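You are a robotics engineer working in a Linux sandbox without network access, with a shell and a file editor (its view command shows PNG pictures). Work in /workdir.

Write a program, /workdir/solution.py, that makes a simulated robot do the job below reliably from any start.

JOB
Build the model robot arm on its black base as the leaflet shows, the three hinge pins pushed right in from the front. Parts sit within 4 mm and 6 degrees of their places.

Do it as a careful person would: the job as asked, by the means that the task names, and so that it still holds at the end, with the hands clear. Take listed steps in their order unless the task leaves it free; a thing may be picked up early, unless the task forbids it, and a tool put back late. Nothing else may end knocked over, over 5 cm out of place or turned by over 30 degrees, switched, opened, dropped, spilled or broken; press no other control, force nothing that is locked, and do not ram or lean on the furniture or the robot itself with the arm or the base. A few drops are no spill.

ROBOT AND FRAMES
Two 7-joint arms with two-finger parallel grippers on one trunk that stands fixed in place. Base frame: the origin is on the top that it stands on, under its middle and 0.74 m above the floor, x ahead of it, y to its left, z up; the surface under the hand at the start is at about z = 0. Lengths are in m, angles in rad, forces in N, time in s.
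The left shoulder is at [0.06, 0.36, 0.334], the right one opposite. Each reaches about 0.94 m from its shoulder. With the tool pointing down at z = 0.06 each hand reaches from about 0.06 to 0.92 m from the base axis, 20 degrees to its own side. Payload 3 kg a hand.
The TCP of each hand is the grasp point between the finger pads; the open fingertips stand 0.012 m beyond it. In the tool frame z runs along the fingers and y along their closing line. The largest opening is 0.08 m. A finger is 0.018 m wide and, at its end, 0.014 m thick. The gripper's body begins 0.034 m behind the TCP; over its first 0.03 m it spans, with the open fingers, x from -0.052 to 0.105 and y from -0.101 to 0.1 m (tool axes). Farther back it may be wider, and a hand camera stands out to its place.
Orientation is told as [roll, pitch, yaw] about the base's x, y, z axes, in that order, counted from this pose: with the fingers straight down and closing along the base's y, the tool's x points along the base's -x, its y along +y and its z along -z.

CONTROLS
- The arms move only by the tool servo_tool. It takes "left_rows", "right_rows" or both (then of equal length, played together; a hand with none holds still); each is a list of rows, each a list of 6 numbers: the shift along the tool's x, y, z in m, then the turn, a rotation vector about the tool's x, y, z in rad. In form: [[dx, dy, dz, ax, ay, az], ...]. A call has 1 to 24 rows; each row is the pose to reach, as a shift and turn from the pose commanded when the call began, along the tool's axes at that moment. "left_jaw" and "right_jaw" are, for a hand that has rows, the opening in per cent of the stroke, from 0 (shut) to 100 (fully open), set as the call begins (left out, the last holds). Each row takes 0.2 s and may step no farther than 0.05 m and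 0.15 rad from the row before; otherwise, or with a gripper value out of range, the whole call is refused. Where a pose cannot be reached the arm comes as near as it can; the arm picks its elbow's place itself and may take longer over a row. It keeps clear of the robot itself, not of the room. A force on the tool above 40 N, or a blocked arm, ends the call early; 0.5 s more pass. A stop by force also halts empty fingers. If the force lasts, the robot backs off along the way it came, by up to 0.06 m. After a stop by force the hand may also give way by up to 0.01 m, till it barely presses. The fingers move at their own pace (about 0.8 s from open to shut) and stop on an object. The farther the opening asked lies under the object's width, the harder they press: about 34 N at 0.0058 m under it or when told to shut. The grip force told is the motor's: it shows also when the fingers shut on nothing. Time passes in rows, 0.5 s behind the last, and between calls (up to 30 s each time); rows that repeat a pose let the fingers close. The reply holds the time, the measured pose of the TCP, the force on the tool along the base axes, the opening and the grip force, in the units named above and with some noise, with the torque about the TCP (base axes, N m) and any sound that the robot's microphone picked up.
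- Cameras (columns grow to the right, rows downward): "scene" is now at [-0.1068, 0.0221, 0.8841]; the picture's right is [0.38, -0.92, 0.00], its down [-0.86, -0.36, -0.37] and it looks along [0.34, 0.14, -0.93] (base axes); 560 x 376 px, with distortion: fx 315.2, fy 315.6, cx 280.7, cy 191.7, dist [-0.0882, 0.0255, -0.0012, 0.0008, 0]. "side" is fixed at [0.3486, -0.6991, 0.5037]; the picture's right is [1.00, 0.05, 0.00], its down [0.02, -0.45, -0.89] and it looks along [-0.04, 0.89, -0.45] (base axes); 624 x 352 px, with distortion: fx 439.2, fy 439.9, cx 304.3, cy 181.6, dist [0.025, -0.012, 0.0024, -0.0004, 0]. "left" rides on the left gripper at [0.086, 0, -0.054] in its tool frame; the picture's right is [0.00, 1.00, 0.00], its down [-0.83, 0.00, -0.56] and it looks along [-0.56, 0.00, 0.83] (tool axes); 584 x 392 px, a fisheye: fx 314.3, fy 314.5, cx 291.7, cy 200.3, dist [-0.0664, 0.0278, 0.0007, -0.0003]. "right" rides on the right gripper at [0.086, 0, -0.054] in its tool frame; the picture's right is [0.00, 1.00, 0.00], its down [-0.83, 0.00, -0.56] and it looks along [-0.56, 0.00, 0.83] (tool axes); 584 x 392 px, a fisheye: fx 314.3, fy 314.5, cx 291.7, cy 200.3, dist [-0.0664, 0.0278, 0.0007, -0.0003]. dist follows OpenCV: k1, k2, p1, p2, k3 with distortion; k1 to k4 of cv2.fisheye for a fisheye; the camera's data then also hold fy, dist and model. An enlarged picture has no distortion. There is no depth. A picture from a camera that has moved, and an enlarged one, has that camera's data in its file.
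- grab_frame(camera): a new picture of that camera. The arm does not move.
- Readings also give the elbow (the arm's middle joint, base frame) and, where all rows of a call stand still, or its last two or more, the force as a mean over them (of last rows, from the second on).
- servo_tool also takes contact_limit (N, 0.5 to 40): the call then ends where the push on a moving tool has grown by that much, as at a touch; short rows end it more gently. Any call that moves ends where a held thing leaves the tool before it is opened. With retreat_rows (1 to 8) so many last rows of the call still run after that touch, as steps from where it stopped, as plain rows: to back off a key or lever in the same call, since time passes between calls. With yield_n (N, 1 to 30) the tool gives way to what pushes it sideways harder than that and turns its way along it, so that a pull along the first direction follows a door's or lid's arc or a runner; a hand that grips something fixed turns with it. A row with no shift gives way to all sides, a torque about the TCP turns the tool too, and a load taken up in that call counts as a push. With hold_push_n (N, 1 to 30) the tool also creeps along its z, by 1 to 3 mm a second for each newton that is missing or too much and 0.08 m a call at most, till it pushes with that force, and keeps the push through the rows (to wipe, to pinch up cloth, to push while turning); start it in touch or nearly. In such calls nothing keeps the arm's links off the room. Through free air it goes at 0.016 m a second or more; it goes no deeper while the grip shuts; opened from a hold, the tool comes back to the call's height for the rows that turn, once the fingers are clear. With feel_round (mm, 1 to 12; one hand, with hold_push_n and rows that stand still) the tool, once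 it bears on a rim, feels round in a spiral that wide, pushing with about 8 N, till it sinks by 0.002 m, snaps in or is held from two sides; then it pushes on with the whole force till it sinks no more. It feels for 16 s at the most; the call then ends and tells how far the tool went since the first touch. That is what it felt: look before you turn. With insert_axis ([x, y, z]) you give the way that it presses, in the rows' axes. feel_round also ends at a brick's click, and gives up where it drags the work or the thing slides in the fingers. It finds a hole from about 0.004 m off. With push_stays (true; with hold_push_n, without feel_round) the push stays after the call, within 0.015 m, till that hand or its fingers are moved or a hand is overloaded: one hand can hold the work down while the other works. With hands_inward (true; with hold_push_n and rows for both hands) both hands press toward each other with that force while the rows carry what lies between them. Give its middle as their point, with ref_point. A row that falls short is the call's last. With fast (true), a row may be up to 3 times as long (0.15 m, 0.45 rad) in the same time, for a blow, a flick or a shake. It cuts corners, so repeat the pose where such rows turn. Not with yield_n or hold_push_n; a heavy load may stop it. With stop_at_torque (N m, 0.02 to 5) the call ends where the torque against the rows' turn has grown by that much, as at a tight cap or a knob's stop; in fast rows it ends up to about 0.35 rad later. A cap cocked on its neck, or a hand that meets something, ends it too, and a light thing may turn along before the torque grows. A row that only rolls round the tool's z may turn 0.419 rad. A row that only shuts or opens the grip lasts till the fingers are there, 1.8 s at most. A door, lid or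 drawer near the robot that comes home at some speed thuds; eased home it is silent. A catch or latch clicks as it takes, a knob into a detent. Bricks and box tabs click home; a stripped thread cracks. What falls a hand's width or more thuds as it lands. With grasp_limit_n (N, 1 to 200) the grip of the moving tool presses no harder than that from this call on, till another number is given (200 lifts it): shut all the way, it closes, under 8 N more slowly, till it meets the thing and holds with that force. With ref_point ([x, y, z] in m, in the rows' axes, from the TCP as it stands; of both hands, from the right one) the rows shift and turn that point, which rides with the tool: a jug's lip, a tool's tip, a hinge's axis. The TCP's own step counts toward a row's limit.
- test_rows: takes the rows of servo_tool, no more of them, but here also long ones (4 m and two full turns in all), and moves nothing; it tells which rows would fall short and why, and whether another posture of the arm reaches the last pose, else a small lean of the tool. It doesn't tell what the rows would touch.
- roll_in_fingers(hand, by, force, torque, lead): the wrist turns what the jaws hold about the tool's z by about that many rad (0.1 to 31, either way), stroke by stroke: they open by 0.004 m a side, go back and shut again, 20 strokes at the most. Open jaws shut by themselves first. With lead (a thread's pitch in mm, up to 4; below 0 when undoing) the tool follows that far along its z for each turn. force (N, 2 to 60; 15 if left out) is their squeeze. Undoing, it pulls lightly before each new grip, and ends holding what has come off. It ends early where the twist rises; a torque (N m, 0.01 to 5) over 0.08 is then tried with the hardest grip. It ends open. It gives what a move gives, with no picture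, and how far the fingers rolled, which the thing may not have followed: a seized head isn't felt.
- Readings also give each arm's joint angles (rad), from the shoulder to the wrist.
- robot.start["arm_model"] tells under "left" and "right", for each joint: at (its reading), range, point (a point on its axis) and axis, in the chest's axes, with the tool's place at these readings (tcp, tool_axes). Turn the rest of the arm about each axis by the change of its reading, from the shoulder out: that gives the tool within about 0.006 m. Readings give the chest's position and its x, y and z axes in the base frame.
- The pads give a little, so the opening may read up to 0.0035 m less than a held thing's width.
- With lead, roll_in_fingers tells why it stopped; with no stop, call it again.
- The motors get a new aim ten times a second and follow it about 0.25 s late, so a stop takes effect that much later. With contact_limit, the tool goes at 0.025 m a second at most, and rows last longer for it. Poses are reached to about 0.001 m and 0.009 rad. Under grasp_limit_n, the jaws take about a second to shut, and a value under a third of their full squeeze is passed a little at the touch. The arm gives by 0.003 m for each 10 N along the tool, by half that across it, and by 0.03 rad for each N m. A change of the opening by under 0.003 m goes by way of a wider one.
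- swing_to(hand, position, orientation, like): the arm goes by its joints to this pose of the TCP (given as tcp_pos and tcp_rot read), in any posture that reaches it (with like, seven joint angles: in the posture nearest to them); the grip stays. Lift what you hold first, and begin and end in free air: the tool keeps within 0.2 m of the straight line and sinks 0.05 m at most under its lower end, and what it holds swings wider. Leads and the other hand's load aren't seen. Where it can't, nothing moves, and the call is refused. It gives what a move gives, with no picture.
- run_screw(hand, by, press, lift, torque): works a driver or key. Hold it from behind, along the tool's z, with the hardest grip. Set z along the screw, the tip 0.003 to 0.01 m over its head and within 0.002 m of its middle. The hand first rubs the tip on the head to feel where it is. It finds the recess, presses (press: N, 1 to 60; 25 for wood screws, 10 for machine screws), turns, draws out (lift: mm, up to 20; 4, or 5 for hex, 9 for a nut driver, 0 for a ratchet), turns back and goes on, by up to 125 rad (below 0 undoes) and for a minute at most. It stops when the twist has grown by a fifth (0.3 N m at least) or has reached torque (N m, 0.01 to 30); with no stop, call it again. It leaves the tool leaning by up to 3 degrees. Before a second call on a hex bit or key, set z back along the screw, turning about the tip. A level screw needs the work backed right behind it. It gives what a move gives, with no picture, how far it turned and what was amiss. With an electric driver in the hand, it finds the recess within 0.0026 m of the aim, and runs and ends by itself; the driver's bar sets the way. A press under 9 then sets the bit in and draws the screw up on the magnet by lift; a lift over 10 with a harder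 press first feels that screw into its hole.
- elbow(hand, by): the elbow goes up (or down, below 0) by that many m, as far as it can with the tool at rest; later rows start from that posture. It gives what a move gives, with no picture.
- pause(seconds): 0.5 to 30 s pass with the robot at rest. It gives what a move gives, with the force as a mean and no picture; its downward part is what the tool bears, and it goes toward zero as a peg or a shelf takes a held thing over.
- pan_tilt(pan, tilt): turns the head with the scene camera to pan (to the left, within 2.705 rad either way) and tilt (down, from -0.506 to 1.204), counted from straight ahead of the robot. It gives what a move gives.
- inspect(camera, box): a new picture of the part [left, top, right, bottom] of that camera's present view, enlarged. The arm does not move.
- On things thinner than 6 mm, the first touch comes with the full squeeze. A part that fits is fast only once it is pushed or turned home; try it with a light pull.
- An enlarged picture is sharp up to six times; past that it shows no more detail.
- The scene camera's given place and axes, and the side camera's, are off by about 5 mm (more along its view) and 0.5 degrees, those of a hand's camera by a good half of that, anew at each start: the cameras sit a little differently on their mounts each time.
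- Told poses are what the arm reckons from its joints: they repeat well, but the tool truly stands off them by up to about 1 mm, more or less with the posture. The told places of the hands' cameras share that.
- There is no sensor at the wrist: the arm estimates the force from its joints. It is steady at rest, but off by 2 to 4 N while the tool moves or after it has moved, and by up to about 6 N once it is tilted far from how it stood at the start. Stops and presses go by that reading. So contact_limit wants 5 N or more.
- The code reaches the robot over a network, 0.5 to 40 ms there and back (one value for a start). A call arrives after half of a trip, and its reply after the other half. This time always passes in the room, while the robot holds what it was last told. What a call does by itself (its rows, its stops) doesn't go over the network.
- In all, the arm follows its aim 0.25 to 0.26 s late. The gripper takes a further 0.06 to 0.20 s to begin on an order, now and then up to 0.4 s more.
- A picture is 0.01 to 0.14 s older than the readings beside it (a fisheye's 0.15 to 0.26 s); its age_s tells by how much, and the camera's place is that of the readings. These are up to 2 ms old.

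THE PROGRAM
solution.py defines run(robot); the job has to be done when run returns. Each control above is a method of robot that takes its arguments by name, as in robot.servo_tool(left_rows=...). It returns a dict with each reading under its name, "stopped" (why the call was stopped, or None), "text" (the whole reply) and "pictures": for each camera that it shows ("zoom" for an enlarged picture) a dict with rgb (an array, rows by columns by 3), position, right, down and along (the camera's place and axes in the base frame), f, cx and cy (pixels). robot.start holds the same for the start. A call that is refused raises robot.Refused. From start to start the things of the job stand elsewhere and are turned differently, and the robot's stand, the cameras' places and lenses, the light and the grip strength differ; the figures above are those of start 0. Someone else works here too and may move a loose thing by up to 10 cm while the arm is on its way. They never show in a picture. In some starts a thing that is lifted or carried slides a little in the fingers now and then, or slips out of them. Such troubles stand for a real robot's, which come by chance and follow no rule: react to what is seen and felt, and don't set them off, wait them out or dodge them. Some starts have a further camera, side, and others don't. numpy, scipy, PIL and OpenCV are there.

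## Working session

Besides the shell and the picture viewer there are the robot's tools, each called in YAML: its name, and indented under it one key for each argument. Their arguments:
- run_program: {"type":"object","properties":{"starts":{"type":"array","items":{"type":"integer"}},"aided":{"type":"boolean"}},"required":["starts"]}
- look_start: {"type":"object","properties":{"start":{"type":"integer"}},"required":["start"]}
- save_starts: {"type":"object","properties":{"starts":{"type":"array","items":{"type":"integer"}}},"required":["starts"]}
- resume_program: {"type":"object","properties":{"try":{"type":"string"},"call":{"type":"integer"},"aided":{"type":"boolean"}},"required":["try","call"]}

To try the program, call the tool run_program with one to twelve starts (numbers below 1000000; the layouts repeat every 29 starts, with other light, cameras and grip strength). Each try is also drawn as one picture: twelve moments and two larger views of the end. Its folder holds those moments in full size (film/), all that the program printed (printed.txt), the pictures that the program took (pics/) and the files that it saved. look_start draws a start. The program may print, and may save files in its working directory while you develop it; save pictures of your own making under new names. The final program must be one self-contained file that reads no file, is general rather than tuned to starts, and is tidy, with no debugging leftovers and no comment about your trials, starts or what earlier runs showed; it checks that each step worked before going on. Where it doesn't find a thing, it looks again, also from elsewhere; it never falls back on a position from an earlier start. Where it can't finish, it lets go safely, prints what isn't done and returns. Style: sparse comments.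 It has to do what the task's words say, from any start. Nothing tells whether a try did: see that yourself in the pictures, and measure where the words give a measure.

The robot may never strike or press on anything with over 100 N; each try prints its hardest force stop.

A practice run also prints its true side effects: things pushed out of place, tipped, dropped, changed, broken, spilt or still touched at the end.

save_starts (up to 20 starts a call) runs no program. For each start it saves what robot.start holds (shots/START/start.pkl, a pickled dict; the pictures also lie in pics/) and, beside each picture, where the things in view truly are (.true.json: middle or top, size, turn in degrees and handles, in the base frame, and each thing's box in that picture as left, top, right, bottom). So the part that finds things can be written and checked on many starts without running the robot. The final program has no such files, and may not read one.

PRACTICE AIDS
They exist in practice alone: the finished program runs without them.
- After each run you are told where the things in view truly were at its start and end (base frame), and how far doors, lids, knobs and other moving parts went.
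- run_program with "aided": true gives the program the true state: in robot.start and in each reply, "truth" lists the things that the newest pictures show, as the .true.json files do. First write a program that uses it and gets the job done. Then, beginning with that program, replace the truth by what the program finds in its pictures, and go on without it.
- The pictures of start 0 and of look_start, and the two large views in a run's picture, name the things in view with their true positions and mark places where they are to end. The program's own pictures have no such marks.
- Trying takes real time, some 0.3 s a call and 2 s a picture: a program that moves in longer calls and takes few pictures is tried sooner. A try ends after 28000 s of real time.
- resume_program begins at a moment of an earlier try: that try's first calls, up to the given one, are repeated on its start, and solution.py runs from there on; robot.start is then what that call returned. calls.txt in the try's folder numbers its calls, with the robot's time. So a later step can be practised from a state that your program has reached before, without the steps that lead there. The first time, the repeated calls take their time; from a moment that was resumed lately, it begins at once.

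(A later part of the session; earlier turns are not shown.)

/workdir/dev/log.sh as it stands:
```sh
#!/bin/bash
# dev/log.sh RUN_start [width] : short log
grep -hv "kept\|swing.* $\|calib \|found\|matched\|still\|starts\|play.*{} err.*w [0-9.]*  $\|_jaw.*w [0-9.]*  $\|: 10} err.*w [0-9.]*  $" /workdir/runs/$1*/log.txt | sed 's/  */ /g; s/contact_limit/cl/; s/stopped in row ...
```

```bash
cd /workdir; for s in 0 3 10 13 14 22; do tail -1 runs/029_start$s/log.txt; done; for s in 0 3 10 13 14 22; do cp runs/029_start$s/map.pkl dev/map$s.pkl; done; dev/log.sh 029_start10 200 | grep -B4 -A4 "40 N\|above"; echo; dev/log.sh 029_start14 170 | grep -v "plan \(turret\|lower\|sho\|elb\|base\|shelf\|top\|fore\|wrist\|tool\|sty\)" | sed -n 2,48p
```

```text
211/42.5 END rss 499 began 23:36
323/47.0 END rss 469 began 23:36
227/45.3 END rss 468 began 23:36
185/39.0 END rss 461 began 23:37
253/19.4 END rss 464 began 23:37
1359/65.9 END rss 461 began 23:36
 49/5.7 align [(0.96, 229)] held [ 1.0 -0.5 0.5 -1.1 -18.0 0.4] host [] wrong [-1.1 -0.9 -0. ]
 49/5.9 play left 7 {'cl': 5} err [0.3 0.5 4.1 0.1 3.8 0.9] F [ -0.5 -0.3 -23.5] w 0.024 TOUCH 6
 49/6.0 play left 3 {'cl': 5} err [0.2 0.4 4.1 2.6 5.9 2.9] F [ -2.4 -0.7 -24.2] w 0.024 TOUCH 2
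 49/6.0 play left 3 {'cl': 5} err [ 0.0 0.4 2.9 -3.1 -3.4 1.9] F [ -2.1 0.2 -23.1] w 0.024 TOUCH 3
 49/6.0 play left 1 {'left_jaw': 52.5} err [ 0.7 -0.8 -0.2 -0. -0. 0. ] F [ -2.6 1.6 -19.9] w 0.024 stopped in row 1 (left hand): the force on the tool passed its limit at 40 N (the readings are from 
 49/6.1 play left 8 {} err [-0.4 0.4 -0.1 1.7 -1.0 0.0] F [-0.8 -0.6 -0.8] w 0.024 ['stops so far: 1, the hardest at 40 N']
 49/6.1 spot 0.928 315 [-1.2 0.4 -0.3 3.2 -1.8 2.8]
 55/6.2 trouble 0.000 dial ring
 56/6.2 plan dial ring 12.000 0.397 1
 56/6.2 plan turret 12.000 -0.575 1
--
 58/6.3 plan base motor 12.000 2.022 1
 58/6.3 plan shelf motor 12.000 0.135 1
 61/6.3 plan top motor 12.000 3.563 2
 61/6.3 STEP dial ring | axis motor left aside [ 0.3 0.0 -0.9] [ 0.1 -0.3 -0.9] skew 0.000 [ 0.5 -0.3 0.0]
 61/6.5 play left 1 {'left_jaw': 57.49999999999999} err [-0.5 0.2 -0.2 2.7 0.6 0.0] F [-0.5 -0.6 -0.2] w 0.046 ['stops so far: 1, the hardest at 40 N']
 62/6.8 spot 0.878 263 [ 1.6 0.7 -0.6 0.3 -1.5 -21.2]
 62/6.8 play left 5 {} err [ 0.1 -0.2 -0.2 2.1 4.1 2.2] F [-0.9 -0.1 0.7] w 0.046 ['stops so far: 1, the hardest at 40 N']
 62/6.8 spot 0.864 263 [ 0.7 -0.0 -0.1 -0.3 1.2 -6.2]
 62/6.9 play left 2 {} err [-0.0 0.0 -0.3 -4.9 1.4 -0.2] F [-0.2 -1.3 -0.4] w 0.046 ['stops so far: 1, the hardest at 40 N']
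 62/6.9 play left 13 {'cl': 10} err [ 0.6 -0.0 0.2 -4.9 1.4 -0.2] F [-1. 0.5 0.8] w 0.046 ['stops so far: 1, the hardest at 40 N']
 62/6.9 play left 1 {'left_jaw': 0.0} err [ 0.4 -0.3 0.0 0.6 2.5 -1.1] F [-1.2 0.0 0.6] w 0.027 ['stops so far: 1, the hardest at 40 N']
 62/7.0 play left 8 {} err [ 0.1 -0.1 -0.0 1.1 4.7 1.1] F [-0.6 0.5 -2.1] w 0.027 ['stops so far: 1, the hardest at 40 N']
 63/7.2 align [(0.84, 169)] held [ 1.1 0.3 -1.3 2.5 -5.7 6.3] host [] wrong [-1.5 0.9 -0.6]
 63/7.3 play left 3 {} err [ 0.2 -0.2 0.1 -4.1 -0.2 4.0] F [-0.8 -1.3 0.5] w 0.027 ['stops so far: 1, the hardest at 40 N']
 63/7.3 play left 3 {} err [-0.1 -0.2 -0.0 -2.5 2.9 -1.6] F [-1.8 -2.9 1.4] w 0.027 ['stops so far: 1, the hardest at 40 N']
 63/7.4 play left 6 {'cl': 5} err [ 0.5 -1.0 2.6 -4.1 -0.2 -0.9] F [-2. -1.6 4.8] w 0.027 ['stops so far: 1, the hardest at 40 N']
 63/7.4 play left 1 {'left_jaw': 57.49999999999999} err [ 0.7 -0.0 0.9 -5.0 1.4 -1.6] F [-1.5 -1.3 4.6] w 0.046 ['stops so far: 1, the hardest at 40 N']
 63/7.4 play left 8 {} err [ 0.0 -0.4 -0.9 1.6 -0.1 0.0] F [-1. -1.2 -1. ] w 0.046 ['stops so far: 1, the hardest at 40 N']
 63/7.5 spot 0.914 260 [ 5.9 3.5 -1.0 -4.4 -2.3 -0.8 ]
 63/7.5 plan forearm 12.000 0.597 1
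 64/7.5 plan wrist housing 12.000 1.738 2
 64/7.5 STEP dial ring | wrist housing right aside [-0.1 -0.0 -0.9] [ 0.1 0. -0.9] skew 0.000 [ 0.5 -0.4 0.0]
 64/7.6 play right 1 {'right_jaw': 72.50000000000001} err [ 0. 0.2 -0.2 0.7 -1.1 0. ] F [ 1.7 -2.0 -0.8] w 0.058 ['stops so far: 1, the hardest at 40 N']
 65/8.1 spot 0.934 336 [-0.5 0.7 0.6 -1.9 5.1 -5.4]
 65/8.1 play right 5 {} err [-0.1 0.4 0.1 -0.4 -1.3 -1.1] F [-0.4 1.5 0.7] w 0.058 ['stops so far: 1, the hardest at 40 N']
 65/8.2 spot 0.938 336 [0.3 0.2 0.3 1.3 2.1 4.6]
 65/8.2 play right 2 {} err [-0.4 -0.0 -0.3 3.5 -3.3 1.3] F [ 0.1 1.2 -0.2] w 0.058 ['stops so far: 1, the hardest at 40 N']
 65/8.2 play right 13 {'cl': 10} err [-0.0 -0.3 -0.0 3.5 -3.3 1.3] F [1.7 0.8 0.2] w 0.058 ['stops so far: 1, the hardest at 40 N']
 65/8.3 play right 1 {'right_jaw': 0.0} err [-0.0 -0.2 0.0 3.5 -3.3 1.3] F [1.6 0.4 0.0] w 0.040 ['stops so far: 1, the hardest at 40 N']
 65/8.4 play right 8 {} err [ 0.3 -0.3 0.0 -3.6 3.3 -0.9] F [ 3. -0.4 -1. ] w 0.040 ['stops so far: 1, the hardest at 40 N']
 65/8.6 halved 3 right [1.129, 0.346, -1.012, 2.546, -1.524, -0.197, -0.665] [1.074, 0.741, -1.116, 2.381, 1.349, 0.643, -1.079]
 66/9.1 align [(0.95, 284)] held [-1.7 0.0 0.0 2.4 0.8 7.6 ] host [] wrong [-1. -0.4 -0.1]
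 66/9.2 play right 3 {} err [-0.5 -0.2 -0.2 -1.0 -4.6 1.0] F [2.3 1. 0.1] w 0.040 ['stops so far: 1, the hardest at 40 N']
 66/9.3 play right 3 {} err [-0.2 -0.2 0.4 0.8 -2.6 2.4] F [ 1.6 -0.5 -0.4] w 0.040 ['stops so far: 1, the hardest at 40 N']
 66/9.4 play right 7 {'cl': 5} err [-0.2 -0.1 2.8 -1.0 -2.6 2.0] F [ 2.2 -0.4 -0.2] w 0.040 TOUCH 7
 66/9.4 play right 1 {'right_jaw': 72.50000000000001} err [-0. -0.1 -0.1 0. -0. -1. ] F [ 2.2 -0.5 -0.4] w 0.058 ['stops so far: 1, the hardest at 40 N']
 66/9.4 play right 8 {} err [ 0.0 0.3 -0.8 1.9 0.0 0.3] F [ 0.3 -1. -1.7] w 0.058 ['stops so far: 1, the hardest at 40 N']
 66/9.5 spot 0.938 336 [-0.7 -0.3 -0.0 -0.3 -5.1 -0.9 ]
 66/9.5 plan wrist pin 12.000 1.101 1
 67/9.5 plan tool flange 12.000 1.168 1
 67/9.5 plan stylus 12.000 -0.228 1
 67/9.5 plan dial ring 12.000 0.397 1
 67/9.5 STEP dial ring | dial ring right fit [ 0. 0. -1.] [ 0. 0. -1.] skew 0.000 [0.3 0.0 0.0]
 67/9.5 play right 1 {'right_jaw': 96.25000000000001} err [ 0.0 0.5 -0.7 1.9 0.0 0.3] F [ 0.1 -1.2 -1.7] w 0.077 ['stops so far: 1, the hardest at 40 N']
 68/9.7 spot 0.999 374 [ 0.1 -0.6 0.7 0.7 2.5 1.0]
 68/9.7 play right 5 {} err [-0.1 0.4 0.3 -1.6 -5.5 -3.3] F [ 1.5 -0.7 0.6] w 0.077 ['stops so far: 1, the hardest at 40 N']
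 68/9.8 spot 0.997 374 [ 0. 0.0 0.4 -0.3 0.6 -4.0]
 68/9.8 play right 2 {} err [-0.3 0.2 0.0 -3.7 3.4 -0.3] F [ 0.5 -1. 0.6] w 0.077 ['stops so far: 1, the hardest at 40 N']
 68/9.8 play right 13 {'cl': 10} err [ 0.0 -0.2 -0.3 -3.8 3.4 1.6] F [ 1.2 -1.8 1.6] w 0.077 ['stops so far: 1, the hardest at 40 N']
 68/9.9 play right 1 {'right_jaw': 0.0} err [ 0.0 -0.2 -0.3 -3.8 3.4 1.6] F [ 1.2 -1.6 1.5] w 0.058 ['stops so far: 1, the hardest at 40 N']
 68/9.9 play right 8 {} err [ 0.5 -0.0 -0.2 -3.8 3.4 1.6] F [ 0.1 -3. -2.2] w 0.058 ['stops so far: 1, the hardest at 40 N']
 69/10.0 align [(0.96, 354)] held [-0.6 -0.2 0.0 5.3 9.6 5.9] host [] wrong [-0. -0.2 -0.8]
 69/10.1 play right 8 {'cl': 10} err [-0.1 -0.2 -0.1 -1.3 -1.9 2.6] F [-0.4 -0.7 0.9] w 0.058 ['stops so far: 1, the hardest at 40 N']
 69/10.2 align [(0.94, 352), (0.95, 251)] held [ 0.3 -0.0 -0.0 3.5 -11. 4.5] host [-0.0 -0.1 0.3 -2.5 2.5 0.9] wrong [0.1 0.1 0.3]
 71/10.2 vantage left 2.070
 71/10.5 play left 1 {'left_jaw': 100.0} err [ 0.3 -0.1 -0.3 -3.8 -2.6 -1.7 ] F [-1.0 -0.4 1.4] w 0.080 ['stops so far: 1, the hardest at 40 N']
 71/10.5 align [(0.94, 564), (0.93, 546)] held [ 0.6 -0. -0.1 7.3 -10.1 6.2] host [ 0.1 -0.2 0.5 -4.2 1.6 0.5] wrong [ 0. 0.2 -0.6]
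 71/10.5 doubt 0.424
 71/10.5 play right 2 {} err [0.3 0.0 0.0 2.1 0.4 0.8] F [ 0. -0.7 -0.7] w 0.058 ['stops so far: 1, the hardest at 40 N']
 71/10.6 play right 13 {'cl': 5} err [ 0.0 0.3 1.8 3.8 -0.5 0.8] F [ 1.4 -1.6 1.9] w 0.058 TOUCH 13
 71/10.6 short 0.265 given 0.000 push -1.896 wrong [ 0.3 0.6 -0.3]
 71/10.6 play right 1 {'right_jaw': 96.25000000000001} err [ 0. 0. -0.1 0. -0. -0. ] F [ 1.6 -1.3 1.4] w 0.077 ['stops so far: 1, the hardest at 40 N']
 71/10.6 play right 8 {} err [-0.2 -0.4 0.1 0. -0. -0. ] F [ 1.4 0.4 -2.4] w 0.077 ['stops so far: 1, the hardest at 40 N']
 71/10.7 play right 1 {'right_jaw': 100.0} err [-0.2 -0.4 0.0 0. -0. -0. ] F [ 1.6 0.4 -1.9] w 0.080 ['stops so far: 1, the hardest at 40 N']
 72/10.7 check dial ring [(0.96, 603), (0.93, 589)] doubt 0.495 rel [ 0.0 -0.1 0.1 4.5 -2.7 29.3] wrong [ 0.1 0.6 -0.1]
 72/10.7 plan turret 12.000 -0.575 1
 72/10.7 STEP turret | turret left fit [-0.1 -0. -0.9] [ 0.0 0.1 -0.9] skew 0.000 [0.3 0.0 0.0]
 72/10.8 play left 1 {'left_jaw': 80.0} err [ 0.2 -0.1 -0.3 -3.8 -2.6 -1.7 ] F [-1.1 -0.6 1.3] w 0.064 ['stops so far: 1, the hardest at 40 N']
 72/11.0 spot 0.956 337 [ 0.4 0.3 -0.0 1.0 0.9 -0.0]
 72/11.0 play left 5 {} err [ 0.7 -0.8 0.1 0.9 0.7 2.2 ] F [-2.5 -0.8 0.9] w 0.064 ['stops so far: 1, the hardest at 40 N']
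 72/11.0 spot 0.946 354 [ 0.1 -0.1 0.3 -0.7 0.5 5.7 ]
 72/11.0 play left 2 {} err [ 0.3 -0.8 -0.2 1.6 0.2 3.5 ] F [-2.9 -0.5 1.2] w 0.064 ['stops so far: 1, the hardest at 40 N']
 72/11.1 play left 13 {'cl': 10} err [ 0.3 -0.0 -0.6 1.6 0.2 3.5 ] F [-1.5 0.2 2.1] w 0.064 ['stops so far: 1, the hardest at 40 N']
 72/11.1 play left 1 {'left_jaw': 0.0} err [ 0.3 -0.1 -0.2 1.6 0.2 3.5 ] F [-1.2 -0.3 1.5] w 0.046 ['stops so far: 1, the hardest at 40 N']
 72/11.2 play left 8 {} err [-0.4 -0.0 -0.2 1.6 1.2 3.5 ] F [-1.2 -1.2 -0.5] w 0.046 ['stops so far: 1, the hardest at 40 N']
 73/11.4 align [(0.85, 336)] held [ 1.9 0.2 -0.8 -0.5 7.9 3.9] host [] wrong [-0.4 -0.8 -0.6]
 73/11.5 play left 9 {'cl': 10} err [-0.0 0.1 0.1 3.5 1.0 0.8] F [-1. 1.2 0.7] w 0.046 ['stops so far: 1, the hardest at 40 N']
 73/11.6 align [(0.85, 336), (0.88, 192)] held [-0.0 0.0 -0.1 -1.1 -1.4 -0.9] host [ 0.2 -0.1 -0.2 2.7 -2.5 1.6] wrong [ 0.6 0.2 -0.5]
 74/11.6 vantage right 1.731
 74/11.8 play right 1 {'right_jaw': 100.0} err [-0.3 0.0 -0.0 -1.2 -2.2 1.0] F [ 3.8 2.9 -0.6 ] w 0.080 ['stops so far: 1, the hardest at 40 N']
 74/11.8 align [(0.88, 605), (0.9, 536)] held [-0.0 0.1 -0.1 0.6 -2.8 -1.2] host [ 0.4 0.2 0.1 2.1 -0.9 -1.0] wrong [-0.2 0.6 -0. ]
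 74/11.8 doubt 0.431
 74/11.9 play left 2 {} err [-0.1 -0.0 0.0 -3.0 -1.7 4.2] F [-1.9 1.2 -0.5] w 0.046 ['stops so far: 1, the hardest at 40 N']
 74/12.0 play left 9 {'cl': 5} err [-0.0 -0.0 1.7 -3.0 -1.7 4.2] F [-1. -1.1 2.1] w 0.046 TOUCH 9
 74/12.0 short 0.167 given 0.000 push -2.103 wrong [ 0.5 0.2 -0.2]
 74/12.0 play left 1 {'left_jaw': 80.0} err [-0. 0. -0. -0. -0. 0.] F [-1.1 -0.8 2.0] w 0.064 ['stops so far: 1, the hardest at 40 N']
 74/12.0 play left 8 {} err [ 0.4 0.2 -0.2 -0. -0. 0. ] F [-0.8 0.1 0.7] w 0.064 ['stops so far: 1, the hardest at 40 N']
 74/12.0 play left 1 {'left_jaw': 100.0} err [ 0.3 0.2 -0.2 -0. -0. 0. ] F [-0.6 0.5 0.6] w 0.080 ['stops so far: 1, the hardest at 40 N']
 75/12.1 check turret [(0.87, 697), (0.95, 470)] doubt 0.482 rel [ 0.2 -0.3 -0.0 4.7 3.6 -3.5 ] wrong [ 0.3 -0.6 0.1]
 75/12.1 plan lower arm 12.000 0.861 1
 75/12.1 STEP lower arm | lower arm left fit [-0.3 0.0 -0.9] [-0.4 -0.8 -0.3] skew 0.000 [0.3 0.0 0.1]
 75/12.2 play left 1 {'left_jaw': 67.5} err [ 0.3 0.2 -0.2 -0. -0. 0. ] F [-0.7 0.4 1.0] w 0.054 ['stops so far: 1, the hardest at 40 N']
 75/12.4 spot 0.968 187 [ 0.6 0.3 -0.2 0.0 -0.5 -1.0]
 75/12.5 play left 5 {} err [-0.3 0.3 0.3 -1.4 0.6 -4.6 ] F [-2.1 0.6 2.7] w 0.054 ['stops so far: 1, the hardest at 40 N']
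 75/12.5 spot 0.973 187 [ 0.1 0.0 0.0 0.2 -1.4 -0.0]
 75/12.5 play left 2 {} err [-0.7 0.1 -0.1 -1.9 0.0 2.4] F [-1.4 -0.4 2.4] w 0.054 ['stops so far: 1, the hardest at 40 N']
 75/12.6 play left 13 {'cl': 10} err [ 0.2 0.1 -0.2 -1.9 0.0 2.4] F [-1.2 0.6 1.8] w 0.054 ['stops so far: 1, the hardest at 40 N']
 75/12.6 play left 1 {'left_jaw': 0.0} err [ 0.2 0.1 -0.2 -1.9 0.0 2.4] F [-1.0 0.1 2.0] w 0.036 ['stops so far: 1, the hardest at 40 N']
 75/12.7 play left 8 {} err [-0.7 0.4 -0.5 -1.9 0.0 2.4] F [-1.5 0.8 0. ] w 0.036 ['stops so far: 1, the hardest at 40 N']
 76/13.1 align [(0.96, 143)] held [ 0.7 0.2 -0.2 3.9 4.4 -0.5] host [] wrong [-0.8 -0.5 -0. ]
 76/13.2 play left 8 {'cl': 10} err [-0.0 0.5 0.5 1.1 -1.4 -1.9] F [-1.7 -1.7 2. ] w 0.036 ['stops so far: 1, the hardest at 40 N']
 77/13.2 align [(0.95, 138), (0.73, 118)] held [ 0.6 0.0 0.5 4.3 -1.7 1.2] host [ 0.3 1.9 1.0 -48.9 24.4 13.6] wrong [0.5 2.5 1.2]
 77/13.2 vantage right 1.930
 78/13.5 play right 1 {'right_jaw': 100.0} err [-0.5 -0.2 -0.1 0.9 -1.6 0.2] F [ 4.1 0.8 -0.0] w 0.080 ['stops so far: 1, the hardest at 40 N']
 78/13.5 align [(0.87, 422), (0.94, 439)] held [ 0.3 -0.0 0.3 -1.5 -6.6 0.2 ] host [ 0.0 -0. -0.5 6.8 -0.8 6.7] wrong [ 0.3 0.5 -0.8]
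 78/13.5 doubt 0.536
 78/13.6 play left 2 {} err [-0.0 0.8 0.4 3.7 -3.1 1.2] F [-2.1 -1.6 0.2] w 0.036 ['stops so far: 1, the hardest at 40 N']
 78/13.8 play left 20 {'cl': 5} err [-0.1 -0.1 1.8 3.7 -3.1 1.2] F [-1.2 -2.2 3.2] w 0.036 TOUCH 20
 78/13.8 short -0.161 given 0.000 push -3.209 wrong [ 0.3 0.5 -0.1]
 78/13.8 play left 1 {'left_jaw': 67.5} err [-0. -0. 0. 0. -0. 0.] F [-1.0 -2.1 2.0] w 0.054 ['stops so far: 1, the hardest at 40 N']
 78/13.8 play left 8 {} err [ 0.5 0.2 -0.3 0. -0. 0. ] F [-0.2 -1.1 0.1] w 0.054 ['stops so far: 1, the hardest at 40 N']
 78/13.8 play left 1 {'left_jaw': 100.0} err [ 0.3 0.6 -0.4 -0.3 -0.6 1.8] F [ 0.0 -1.3 0.3] w 0.080 ['stops so far: 1, the hardest at 40 N']
 78/14.0 check lower arm [(0.91, 301), (0.93, 458)] doubt 0.876 rel [-0.2 -0.0 -0.0 1.0 0.8 16.7] wrong [-0.3 -0.1 -0.3]
 79/14.0 plan shoulder pin 12.000 1.534 1
 79/14.0 STEP shoulder pin | hinge pin left fit [ 0.2 -0.0 -0.9] [-0.5 0.0 -0.8] skew 0.000 [0.3 0.0 0.1 ]
 79/14.0 play left 1 {'left_jaw': 45.00000000000001} err [ 0.3 0.6 -0.4 0. -0. 0. ] F [ 0.4 -1.4 0.3] w 0.036 ['stops so far: 1, the hardest at 40 N']
 79/14.4 spot 0.974 142 [0.2 1.2 1.0 0.2 0.6 9.5]
 79/14.5 play left 5 {} err [-0.1 0.2 0.1 0.3 -3.3 0.6] F [-0.2 0.5 2.5] w 0.036 ['stops so far: 1, the hardest at 40 N']
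 79/14.5 spot 0.974 139 [-0.0 -0.1 0.4 0.2 0.9 -1.8]
 79/14.5 play left 2 {} err [-0.0 0.5 0.1 -0.6 1.0 3.9] F [-1.2 0.8 2.1] w 0.036 ['stops so far: 1, the hardest at 40 N']
 79/14.6 play left 13 {'cl': 10} err [-0.4 0.7 -0.3 -0.6 1.0 4.9] F [-0.5 -0.9 0.8] w 0.036 ['stops so far: 1, the hardest at 40 N']
 79/14.6 play left 1 {'left_jaw': 0.0} err [-0.4 0.4 -0.1 -0.6 1.0 -4.0] F [-0.9 -0.5 0.9] w 0.017 ['stops so far: 1, the hardest at 40 N']
 79/14.7 play left 8 {} err [-0.1 1.0 -0.1 -0.6 1.0 -4.0] F [ 0.1 -1. -0.1] w 0.017 ['stops so far: 1, the hardest at 40 N']
 80/15.0 align [(0.97, 145)] held [-0.1 -0.1 -0.3 -6.0 -8.2 22.4] host [] wrong [-0.6 -0.7 -0.3]
 80/15.1 play left 9 {'cl': 10} err [-0.6 0.7 0.3 -4.0 -2.3 -0.7] F [-1.5 0.5 1.4] w 0.017 ['stops so far: 1, the hardest at 40 N']
 80/15.2 align [(0.91, 150), (0.93, 181)] held [ 0.3 -0.1 -0.2 -0.6 -13.9 1.8] host [ 0. 0.6 1.0 -2.4 -15.4 -10.9] wrong [-0.2 0.7 0.3]
 81/15.2 vantage right 2.081
 82/15.5 play right 1 {'right_jaw': 100.0} err [ 0.3 -0. -0.0 2.8 1.2 -4.1] F [-0.2 -1.6 -0.0] w 0.080 ['stops so far: 1, the hardest at 40 N']
 82/15.6 align [(0.89, 272), (0.93, 496)] held [ 0.5 -0.1 -0.1 0.1 0.0 -0.0] host [ 0.3 0.5 1.2 3.5 -8.9 -7.9] wrong [ 0.1 0.8 -0.7]
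 82/15.6 doubt 0.484
 82/15.6 play left 2 {} err [ 0.1 0.2 -0.1 -0.3 -1.3 0.9] F [-1.5 -0.1 -0.1] w 0.017 ['stops so far: 1, the hardest at 40 N']
 82/15.7 play left 7 {'cl': 5} err [ 0.2 0.5 -0.1 -0.3 -1.3 0.9] F [-1.2 0.7 -0.5] w 0.017 ['stops so far: 1, the hardest at 40 N']
 82/15.8 align [(0.91, 182), (0.93, 451)] held [-0.4 0.0 0.0 2.7 -3. -6.8] host [-0.2 0.0 -0.0 -0.1 -0.7 7.9] wrong [-0.1 0.1 -0.3]
 82/15.8 short 29.951 given 0.105 push 0.038 wrong [-0.1 0.1 -0.3]
 82/15.9 play left 7 {'cl': 5} err [ 0.0 0.2 -0.3 -0.3 -1.3 0.9] F [-0.8 0.1 1.5] w 0.017 ['stops so far: 1, the hardest at 40 N']
< truncated lines 154-418 >
...eft 8 {} err [ 0.1 -0.3 0.3 -1.2 2.0 1.2] F [-1.1 -2.1 1.2] w 0.029 ['stops so far: 1, the hardest at 40 N']
147/35.7 align [(0.83, 228)] held [ 1.4 0.0 -1.2 -0.0 -18.2 0.0] host [] wrong [-0.7 0.2 -1.3]
147/35.8 play left 9 {'cl': 10} err [-0.0 0.3 0.0 3.0 4.5 -1.1] F [-0.6 -0.6 1.6] w 0.029 ['stops so far: 1, the hardest at 40 N']
147/35.9 align [(0.83, 196), (0.93, 234)] held [-0.0 0.0 0.6 1.6 30.1 -0.7] host [ 0.0 0.3 0.1 5.0 -2.0 1.2] wrong [-0.4 -0.8 0.2]
148/35.9 vantage right 1.548
148/36.1 play right 1 {'right_jaw': 100.0} err [ 0.0 -0.1 -0.2 -2.1 2.6 -3.0] F [ 3. 1.7 -2.7] w 0.080 ['stops so far: 1, the hardest at 40 N']
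148/36.1 align [(0.85, 363), (0.93, 498)] held [-0.6 0.0 1.0 2.4 28.0 -1.6] host [ 0.2 0.5 0.1 -8.4 5.6 2.1] wrong [ 0.5 -0.7 0.3]
148/36.1 doubt 0.461
148/36.2 play left 2 {} err [-0.3 -0.0 -0.2 2.3 -0.9 -0.3] F [-2.2 0.3 0.7] w 0.029 ['stops so far: 1, the hardest at 40 N']
148/36.3 play left 12 {'cl': 5} err [-0.7 -0.0 0.6 2.3 -0.9 -0.3] F [-0.6 0.6 1. ] w 0.029 ['stops so far: 1, the hardest at 40 N']
148/36.3 short -0.624 given 0.000 push -1.027 wrong [0.5 0.1 0.7]
148/36.4 play left 1 {'left_jaw': 60.0} err [-0.4 0.1 0.1 2.3 -0.9 -0.3] F [-0.4 0.0 0.5] w 0.048 ['stops so far: 1, the hardest at 40 N']
148/36.4 play left 8 {} err [-0.3 0.4 0.3 0.5 -2.9 0.6] F [-1.7 -0.2 1.1] w 0.048 ['stops so far: 1, the hardest at 40 N']
148/36.4 play left 1 {'left_jaw': 100.0} err [-0.3 0.4 0.2 0.5 -2.9 0.6] F [-1.4 -0.0 1.2] w 0.080 ['stops so far: 1, the hardest at 40 N']
149/36.5 check tool flange [(0.85, 347), (0.94, 432)] doubt 0.585 rel [-0.1 0.0 0.4 6.3 -0.1 0. ] wrong [ 0.9 -0.4 0.1]
149/36.5 plan stylus 12.000 -0.218 1
149/36.5 STEP stylus | stylus right fit [-0. 0. -1.] [ 0.0 -0.0 -1. ] skew 0.000 [0.2 0.0 0.2 ]
149/36.6 play right 1 {'right_jaw': 40.0} err [ 0.0 -0.1 -0.3 -2.1 2.6 -3.0] F [ 3.1 1.9 -2.6] w 0.032 ['stops so far: 1, the hardest at 40 N']
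149/36.8 spot 0.957 127 [-0.9 0.4 0.1 1.0 0.2 -1.4]
149/36.8 play right 5 {} err [ 0.2 0.0 -0.1 0.8 0.3 1.1 ] F [ 2.1 -0.7 1.6] w 0.032 ['stops so far: 1, the hardest at 40 N']
149/36.9 spot 0.952 124 [ 0.4 0.2 0.0 -0.6 -1.1 52.6]
149/36.9 play right 2 {} err [-0.1 -0.3 -0.1 1.4 1.5 3.4] F [ 2.1 -1.1 0.9] w 0.032 ['stops so far: 1, the hardest at 40 N']
149/37.0 play right 13 {'cl': 10} err [0.1 0.2 0.4 1.4 1.5 3.4] F [ 0.8 -0.9 0.9] w 0.032 ['stops so far: 1, the hardest at 40 N']
149/37.0 play right 1 {'right_jaw': 0.0} err [0.0 0.3 0.1 1.4 1.5 3.4] F [ 0.8 -0.6 0.6] w 0.013 ['stops so far: 1, the hardest at 40 N']
149/37.1 play right 8 {} err [0.2 0.3 0.3 1.4 1.5 3.4] F [ 2.7 -0.6 -0.8] w 0.013 ['stops so far: 1, the hardest at 40 N']
151/37.3 align [(0.93, 151)] held [ 0.3 -0.1 -0.0 -1.2 3.4 -0.0] host [] wrong [ 0.4 -0.7 -0.7]
151/37.4 play right 9 {'cl': 10} err [ 0.0 -0.0 -0.6 0.5 -3.6 -0.2] F [ 2. -0.7 -0.1] w 0.013 ['stops so far: 1, the hardest at 40 N']
151/37.5 align [(0.92, 151), (0.9, 223)] held [ 0.0 -0.2 0.0 -0.7 0.7 -0.1] host [-0.9 -0.1 1.3 1.5 -2.7 3.1] wrong [-0.8 -1.3 1.1]
152/37.5 vantage left 2.077
152/37.6 play left 1 {'left_jaw': 100.0} err [-0.0 0.1 0.0 1.8 -0.0 2.8] F [-0.4 0.3 2.3] w 0.080 ['stops so far: 1, the hardest at 40 N']
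152/37.7 align [(0.95, 271), (0.86, 391)] held [ 0.4 -0.2 -0.2 -0.7 -0.5 -0.1] host [-0.6 0.4 0.2 -1.5 2.1 7.1] wrong [-0.3 -0.4 -0.4]
152/37.7 doubt 0.505
152/37.7 play right 2 {} err [ 0.3 0.3 -0.2 0.1 4.3 0.2] F [ 1.6 -0.6 0.1] w 0.013 ['stops so far: 1, the hardest at 40 N']
152/38.0 play right 24 {'cl': 5} err [ 0.5 -0.2 0.2 0.1 4.3 2.2] F [ 0.2 -0.3 1.4] w 0.013 ['stops so far: 1, the hardest at 40 N']
152/38.1 play right 4 {'cl': 5} err [-0.1 0.6 0.2 0.1 4.3 2.2] F [1.3 0.1 2.8] w 0.013 ['stops so far: 1, the hardest at 40 N']
152/38.1 short -1.001 given 0.000 push -2.738 wrong [ 0.1 -0.2 1. ]
152/38.2 play right 1 {'right_jaw': 40.0} err [ 0.0 -0.3 0.2 0.1 4.3 2.2] F [ 1.3 -0.0 2.1] w 0.032 ['stops so far: 1, the hardest at 40 N']
152/38.2 play right 8 {} err [ 0.5 -0.4 0.0 1.8 3.3 2.2] F [ 1.2 -2.5 -0.2] w 0.032 ['stops so far: 1, the hardest at 40 N']
152/38.2 play right 1 {'right_jaw': 100.0} err [-0.2 -0.2 0.2 0.1 4.3 2.2] F [ 1.5 -2.3 0.0] w 0.080 ['stops so far: 1, the hardest at 40 N']
154/38.3 check stylus [(0.9, 137), (0.94, 357)] doubt 1.580 rel [-0.1 -0.1 -0.8 -3.2 2.2 0. ] wrong [-0.4 -0.7 -0.2]
156/38.4 vantage left 3.057
157/38.5 play left 1 {'left_jaw': 100.0} err [ 0.0 -0.1 -0.1 -1.2 1.3 -1.5] F [-0.3 -3.3 2.4] w 0.080 ['stops so far: 1, the hardest at 40 N']
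158/38.6 check stylus [(0.93, 205), (0.92, 417)] doubt 0.931 rel [-0.1 0.1 -0.7 1.6 2.1 0. ] wrong [-0.4 -0.7 -0.3]
158/38.6 REVIEW
159/38.8 check shoulder pin [(0.91, 125), (0.83, 469)] doubt 1.155 rel [-0.0 -0.3 -0.7 8.2 0. 13.4 ] wrong [ 0.6 -0.6 0.6]
163/38.8 vantage right 2.586
164/39.1 play right 1 {'right_jaw': 100.0} err [ 0.1 -0.5 -0.3 -3.4 -1.5 -0.8] F [ 1.8 -0.6 0.7] w 0.080 ['stops so far: 1, the hardest at 40 N']
166/39.2 check shoulder pin [(0.9, 135), (0.88, 704)] doubt 0.802 rel [ 0.2 -0.3 -0.6 11.3 0. 4.5] wrong [ 0.6 -0.7 0.6]
168/39.4 check elbow pin [(0.91, 125), (0.86, 496)] doubt 1.762 rel [ 1.1 -0.7 -0.2 1.0 -0. -11.9] wrong [ 0.9 -1.4 0.1]
171/39.4 vantage left 2.359
171/39.7 play left 1 {'left_jaw': 100.0} err [ 0.0 0.0 0.0 -0.6 2.3 0.5] F [1.1 0.2 3.3] w 0.080 ['stops so far: 1, the hardest at 40 N']
173/39.8 check elbow pin [(0.9, 160), (0.89, 674)] doubt 0.757 rel [ 0.3 -0.2 -0.5 -0.4 -0. -3.4 ] wrong [ 0.6 -0.7 0.3]
174/39.9 check base motor [(0.85, 307), (0.88, 377)] doubt 0.617 rel [-0.5 0.8 1.0 -7.1 -8.5 0. ] wrong [ 0.3 1.3 -0.7]
174/40.0 check shelf motor [(0.91, 292), (0.93, 472)] doubt 0.580 rel [-0.8 3.3 3.5 67.6 1.0 0. ] wrong [ 0.1 0.9 -3.6]
178/40.0 vantage left 1.481
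178/40.2 play left 1 {'left_jaw': 100.0} err [ 0.0 -0.1 0.2 -0.5 -1.5 0.7] F [-0.5 -0.0 0.3] w 0.080 ['stops so far: 1, the hardest at 40 N']
179/40.3 check shelf motor [(0.92, 412), (0.9, 758)] doubt 0.638 rel [ 0.2 0.1 -0.3 -0.1 -2.4 0. ] wrong [-0. -1. 0.4]
179/40.4 check top motor [(0.86, 202), (0.84, 600)] doubt 0.716 rel [-0.5 0.3 -0.5 -3.4 -5.4 0. ] wrong [ 0.6 -0.4 1.2]
180/40.5 check forearm [(0.98, 90), (0.89, 610)] doubt 1.860 rel [ 0. 0.5 -0.7 -5.3 20.7 -2.5] wrong [0.8 0.4 0.1]
183/40.5 vantage left 3.344
183/40.7 play left 1 {'left_jaw': 100.0} err [ 0.3 -0.0 -0.0 1.9 1.1 3.0] F [0.7 0.7 1.9] w 0.080 ['stops so far: 1, the hardest at 40 N']
184/40.8 check forearm [(0.96, 186), (0.86, 869)] doubt 1.094 rel [ -0.6 0.7 -1.0 -19.1 31.5 2.5] wrong [ 0.2 0.8 -0. ]
185/40.9 check wrist housing [(0.92, 445), (0.96, 135)] doubt 0.909 rel [ 1.5 0.1 0.8 42.9 11.8 4.4 ] wrong [ 1.4 -1.7 -0.5]
185/40.9 PRESS wrist housing 1.497 ('right', array([ 0.2 , -0.13, -0.9]), np.float64(0.5947868353426581))
185/40.9 play right 1 {'right_jaw': 0.0} err [ 0.1 -0.5 -0.4 -3.4 -1.5 -0.8] F [ 2.9 -1.9 2.1 ] w 0.000 ['stops so far: 1, the hardest at 40 N']
186/41.3 play right 11 {'cl': 8} err [-0.0 -0.5 0.0 0.7 -2.2 -0.5] F [ 1.1 -1.1 -0.2] w 0.000 ['stops so far: 1, the hardest at 40 N']
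186/41.5 play right 10 {'cl': 5} err [-0.6 0.2 0.2 0.7 -2.2 -0.5] F [-2.4 0.6 -1.5] w 0.000 ['stops so far: 1, the hardest at 40 N']
186/41.5 play right 4 {} err [-0.1 -0.2 0.1 0.7 -2.2 -0.5] F [ 1.7 -2.6 -2.3] w 0.000 ['stops so far: 1, the hardest at 40 N']
186/41.6 play right 6 {} err [-0.4 -0.2 -0.0 0.7 -2.2 -0.5] F [ 2.6 -1. -1. ] w 0.000 ['stops so far: 1, the hardest at 40 N']
186/41.6 play right 1 {'right_jaw': 100.0} err [-0.3 -0.3 -0.4 -0.9 -1.2 -1. ] F [ 2.1 -1.2 -1.0] w 0.080 ['stops so far: 1, the hardest at 40 N']
187/41.7 check wrist housing [(0.97, 31), (0.0, 0)] doubt 8.742 rel [-0.8 -0.4 1.0 2.5 -8.2 -7.7] wrong [-0.1 -0.3 0.5]
188/41.7 vantage right 5.502
188/41.8 play right 1 {'right_jaw': 100.0} err [-0.1 0.0 -0.1 1.8 -1.2 5.1] F [ 0.9 -1.8 -1.7] w 0.080 ['stops so far: 1, the hardest at 40 N']
190/41.9 check wrist housing [(0.98, 246), (0.97, 68)] doubt 1.761 rel [ -0.7 0.1 -0.1 12.4 -27.1 1.8] wrong [ 0.1 -0.2 1.4]
190/42.0 check wrist pin [(0.97, 61), (0.99, 216)] doubt 2.038 rel [ 0.3 -0.1 0.9 10.7 -0. -8.4] wrong [ 0.3 -0. -1.5]
192/42.0 vantage right 2.859
192/42.1 play right 1 {'right_jaw': 100.0} err [-0.2 0.0 -0.2 -1.5 -1.8 -0.7] F [0.0 0.0 1.1 ] w 0.080 ['stops so far: 1, the hardest at 40 N']
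193/42.2 check wrist pin [(0.96, 94), (0.98, 448)] doubt 0.929 rel [ 0.1 -0.0 -0.0 7.8 -0. -8.3] wrong [ 0.1 0.2 -0.7]
193/42.2 check stylus [(0.95, 62), (0.97, 198)] doubt 3.167 rel [ 0.1 -0.3 -0.4 -7.4 -7.3 0. ] wrong [ 0.6 0.2 -0.5]
195/42.2 vantage right 4.301
195/42.4 play right 1 {'right_jaw': 100.0} err [ 0. -0.1 0.0 -2.3 1.0 2.0] F [1.8 0.5 1.6] w 0.080 ['stops so far: 1, the hardest at 40 N']
196/42.4 check stylus [(0.96, 137), (0.95, 388)] doubt 1.345 rel [ 0.0 -0.0 -0.8 0.3 -0.6 0. ] wrong [ 0.8 0.1 -0.2]
196/42.4 REVIEW
196/42.5 check shoulder pin [(0.33, 12), (0.95, 302)] doubt 2.227 rel [-0.3 -0.2 -0.4 -5.1 -0. -5.4] wrong [ 0.1 -0.3 -1. ]
198/42.5 vantage right 3.215
199/42.7 play right 1 {'right_jaw': 100.0} err [-0.3 -0.0 0.1 -2.1 -0.0 -1.0] F [2.9 0.4 0.3] w 0.080 ['stops so far: 1, the hardest at 40 N']
200/42.7 check shoulder pin [(0.55, 39), (0.92, 552)] doubt 1.170 rel [-0.3 -0.1 -0.7 -4.5 -0. -5.1] wrong [ 0. -0.2 -0.7]
201/42.8 check elbow pin [(0.4, 16), (0.86, 293)] doubt 2.215 rel [-1.1 1.6 -1.8 -5.9 0. 4.2] wrong [-0.2 1.6 0.7]
203/42.8 vantage right 3.303
203/43.0 play right 1 {'right_jaw': 100.0} err [-0.3 0.0 -0.2 -1.9 0.2 -0.5] F [ 2.4 -1.0 0.4] w 0.080 ['stops so far: 1, the hardest at 40 N']
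203/43.1 check elbow pin [(0.82, 28), (0.88, 554)] doubt 1.379 rel [ 0.1 0.0 -0.1 -1.7 -0. -0.5 ] wrong [-0. -0.3 -0.7]
203/43.1 check base motor [(0.81, 87), (0.95, 236)] doubt 1.973 rel [ 0.2 -0.5 0.6 -6.9 -5.1 0. ] wrong [ 0.3 -0.4 -0.6]
206/43.1 vantage right 2.094
207/43.3 play right 1 {'right_jaw': 100.0} err [ 0.3 -0.0 0.1 -2.6 1.9 0.7] F [ 2.5 -1.1 -0.1] w 0.080 ['stops so far: 1, the hardest at 40 N']
207/43.4 check base motor [(0.88, 338), (0.92, 500)] doubt 0.598 rel [ 0.2 -0.4 0.4 -4.0 -1.3 0. ] wrong [ 0.4 -0.4 -0.3]
208/43.4 vantage right 4.367
208/43.5 play right 1 {'right_jaw': 100.0} err [-0.3 -0.0 0.1 -2.6 0.7 -2.4] F [ 1.2 -1.1 1.8] w 0.080 ['stops so far: 1, the hardest at 40 N']
209/43.6 check shelf motor [(0.91, 260), (0.84, 292)] doubt 1.441 rel [ 0.1 0.1 0.0 -1.0 0.5 0. ] wrong [ 0.6 -0.4 0.8]
209/43.6 check top motor [(0.93, 235), (0.83, 300)] doubt 1.494 rel [-0.3 0.2 -0.2 -2.6 -3.8 0. ] wrong [ 0.7 -0.1 0.5]
211/43.6 vantage right 1.682
211/43.8 play right 1 {'right_jaw': 100.0} err [ 0.2 0.1 -0.1 -0.0 3.2 2. ] F [-0.5 -2.4 -2.0] w 0.080 ['stops so far: 1, the hardest at 40 N']
212/43.8 check top motor [(0.93, 503), (0.85, 557)] doubt 0.481 rel [-0.4 0.1 0.3 1.9 -1.5 0. ] wrong [ 0.7 0.2 -0.2]
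212/43.9 check forearm [(1.0, 86), (0.89, 258)] doubt 2.217 rel [-0.3 -0.3 -0.9 -0.2 15.9 4.9] wrong [-0.5 0.5 0.5]
215/43.9 vantage left 3.294
215/44.0 play left 1 {'left_jaw': 100.0} err [-0.0 -0.4 0.5 0.4 -0.2 -3.3] F [ 0.0 -4.1 3.3] w 0.080 ['stops so far: 1, the hardest at 40 N']
215/44.1 check forearm [(0.93, 210), (0.88, 528)] doubt 0.944 rel [ -0.0 -0.0 -0.4 -13.7 27.4 0.8] wrong [-0. 0.6 0.3]
216/44.2 check wrist housing [(0.91, 444), (0.92, 198)] doubt 0.748 rel [ 0.0 0.0 0.1 10.8 12.8 3.2] wrong [ 0.7 -0.8 0.3]
217/44.3 check wrist pin [(0.96, 144), (0.95, 440)] doubt 1.088 rel [ 0.5 0.1 0.2 15.8 -0. -17.4] wrong [ 0.3 0.3 -0.7]
220/44.3 vantage right 2.383
220/44.6 play right 1 {'right_jaw': 100.0} err [ 0.0 -0.0 0.0 -1.6 -0.8 1.0] F [ 4.4 0.7 -1.3] w 0.080 ['stops so far: 1, the hardest at 40 N']
222/44.7 check wrist pin [(0.96, 156), (0.95, 608)] doubt 0.822 rel [ 0.5 0.0 -0.1 7.9 -0. -18.2] wrong [ 0.3 0.2 -0.5]
223/44.8 check stylus [(0.94, 142), (0.92, 302)] doubt 1.099 rel [ 0.1 0.1 -0.7 4.0 -1.2 0. ] wrong [ 0.8 0.1 -0.3]
225/44.8 vantage left 2.761
225/44.9 play left 1 {'left_jaw': 100.0} err [-0.4 0.3 -0.1 -2.5 -2.5 2.8] F [ 1.0 -2.4 2.0] w 0.080 ['stops so far: 1, the hardest at 40 N']
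227/45.0 check stylus [(0.95, 214), (0.89, 430)] doubt 0.836 rel [ 0.1 0.2 -0.7 4.8 -1.7 0. ] wrong [ 0.8 0.2 -0.3]
227/45.1 play left 1 {'left_jaw': 100.0} err [-0.3 0.3 -0.1 -2.5 -2.5 2.8] F [ 1.0 -2.5 2.1 ] w 0.080 ['stops so far: 1, the hardest at 40 N']
227/45.1 play right 1 {'right_jaw': 100.0} err [ 0.0 0.1 0.0 -1.6 -0.8 1.0] F [ 4.2 1.0 -1.2 ] w 0.080 ['stops so far: 1, the hardest at 40 N']
227/45.3 END rss 468 began 23:36

 22/3.7 survey 1 4 lacking []
 22/3.8 vantage right 0.265
 23/4.0 spot 0.978 267 [-0.0 0.8 0.0 -2.4 -8.7 -2.7]
 23/4.0 twins [(0.98, 0.97), (0.61, 0.03), (0.82, 0.03), (0.59, 0.06)]
 33/4.1 trouble 0.000 turret
 41/4.3 plan dial ring 12.000 inf 0
 57/4.6 plan dial ring 4.000 inf 0
 72/4.8 plan dial ring -4.000 inf 0
 82/5.0 plan dial ring -10.000 3.447 1
 83/5.1 STEP dial ring | lower arm left aside [-0.1 -0.0 -0.9] [-0. -0.1 -0.9] skew 0.000 [ 0.5 -0.1 0.0]
 84/5.9 spot 0.942 227 [ 1.4 0.8 -0.4 0.3 -1.5 0.6]
 84/6.0 spot 0.989 227 [-0.2 -0.1 0.0 -2.0 1.8 -0.9]
 85/6.3 halved 3 left [0.501, -0.003, -0.243, 2.459, -1.621, -0.337, 0.005] [0.78, 0.669, 0.501, 1.825, -0.913, 0.029, -0.671]
 85/6.7 align [(0.89, 197)] held [ 0.0 -0.1 -0.0 4.3 6.4 -4.1] host [] wrong [-0.3 0.8 0.5]
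 85/6.9 play left 6 {'cl': 5} err [ 0.2 -0.2 1.6 2.9 -3.8 1.7] F [ 0.2 -2.4 2.3] w 0.036 
 85/7.0 spot 0.984 223 [ 1.1 -0.4 -0.2 -4.0 -1.1 1.4]
 93/7.1 STEP dial ring | forearm right aside [ 0.1 0.1 -0.9] [-0.1 0. -0.9] skew 0.209 [ 0.5 -0.3 0.0]
 93/7.8 spot 0.982 207 [ 0.7 0.4 -0.5 -3.2 3.7 2.6]
 93/7.9 spot 0.316 199 [-0.0 1.6 -0.3 0.4 0.7 7.7]
 93/7.9 MISHAP the forearm is not where it should be
 98/8.7 survey 2 1 lacking []
 98/8.7 vantage right 0.263
 98/8.8 spot 0.968 275 [ 0.0 0.8 0.2 -3.8 -9.1 0.3 ]
 98/8.8 twins [(0.97, 0.95), (0.6, 0.02), (0.77, 0.01), (0.57, 0.03)]
127/9.3 STEP dial ring | forearm left aside [ 0.1 0.3 -0.9] [ 0.1 0.3 -0.9] skew 0.419 [0.5 0.6 0.0]
128/10.1 MISHAP the left arm cannot follow its path
129/10.7 survey 3 1 lacking []
138/10.9 plan dial ring 12.000 inf 0
154/11.1 plan dial ring 4.000 inf 0
171/11.4 plan dial ring -4.000 inf 0
182/11.6 plan dial ring -10.000 3.447 1
182/11.6 STEP dial ring | dial ring right fit [-0.4 0.2 -0.8] [-0.3 0.4 -0.8] skew 0.000 [0.3 0.2 0.0]
183/12.2 MISHAP the right arm cannot follow its path
184/12.8 survey 4 1 lacking []
192/13.0 plan dial ring 12.000 inf 0
209/13.2 plan dial ring 4.000 inf 0
225/13.5 plan dial ring -4.000 inf 0
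238/13.7 plan dial ring -10.000 4.008 1
238/13.7 STEP dial ring | dial ring right fit [-0.3 -0.0 -0.9] [-0.3 0.1 -0.9] skew 0.000 [0.3 0.2 0.0]
238/14.5 spot 1.000 383 [ -0.1 0.5 -0.3 0.9 0.6 -14.6 ]
238/14.5 spot 1.000 383 [-0.5 0.1 0.0 0.3 -0.4 -0.2]
239/14.9 align [(0.8, 378)] held [ -4.8 0.2 -5.0 8.3 615.5 3.3] host [] wrong [-0.9 0.6 -1.1]
239/14.9 MISHAP no way to fit the dial ring
241/15.5 survey 5 1 lacking []
241/15.5 MISHAP no way to fit the dial ring
242/15.8 survey 6 1 lacking []
243/15.8 MISHAP no way to fit the dial ring
```

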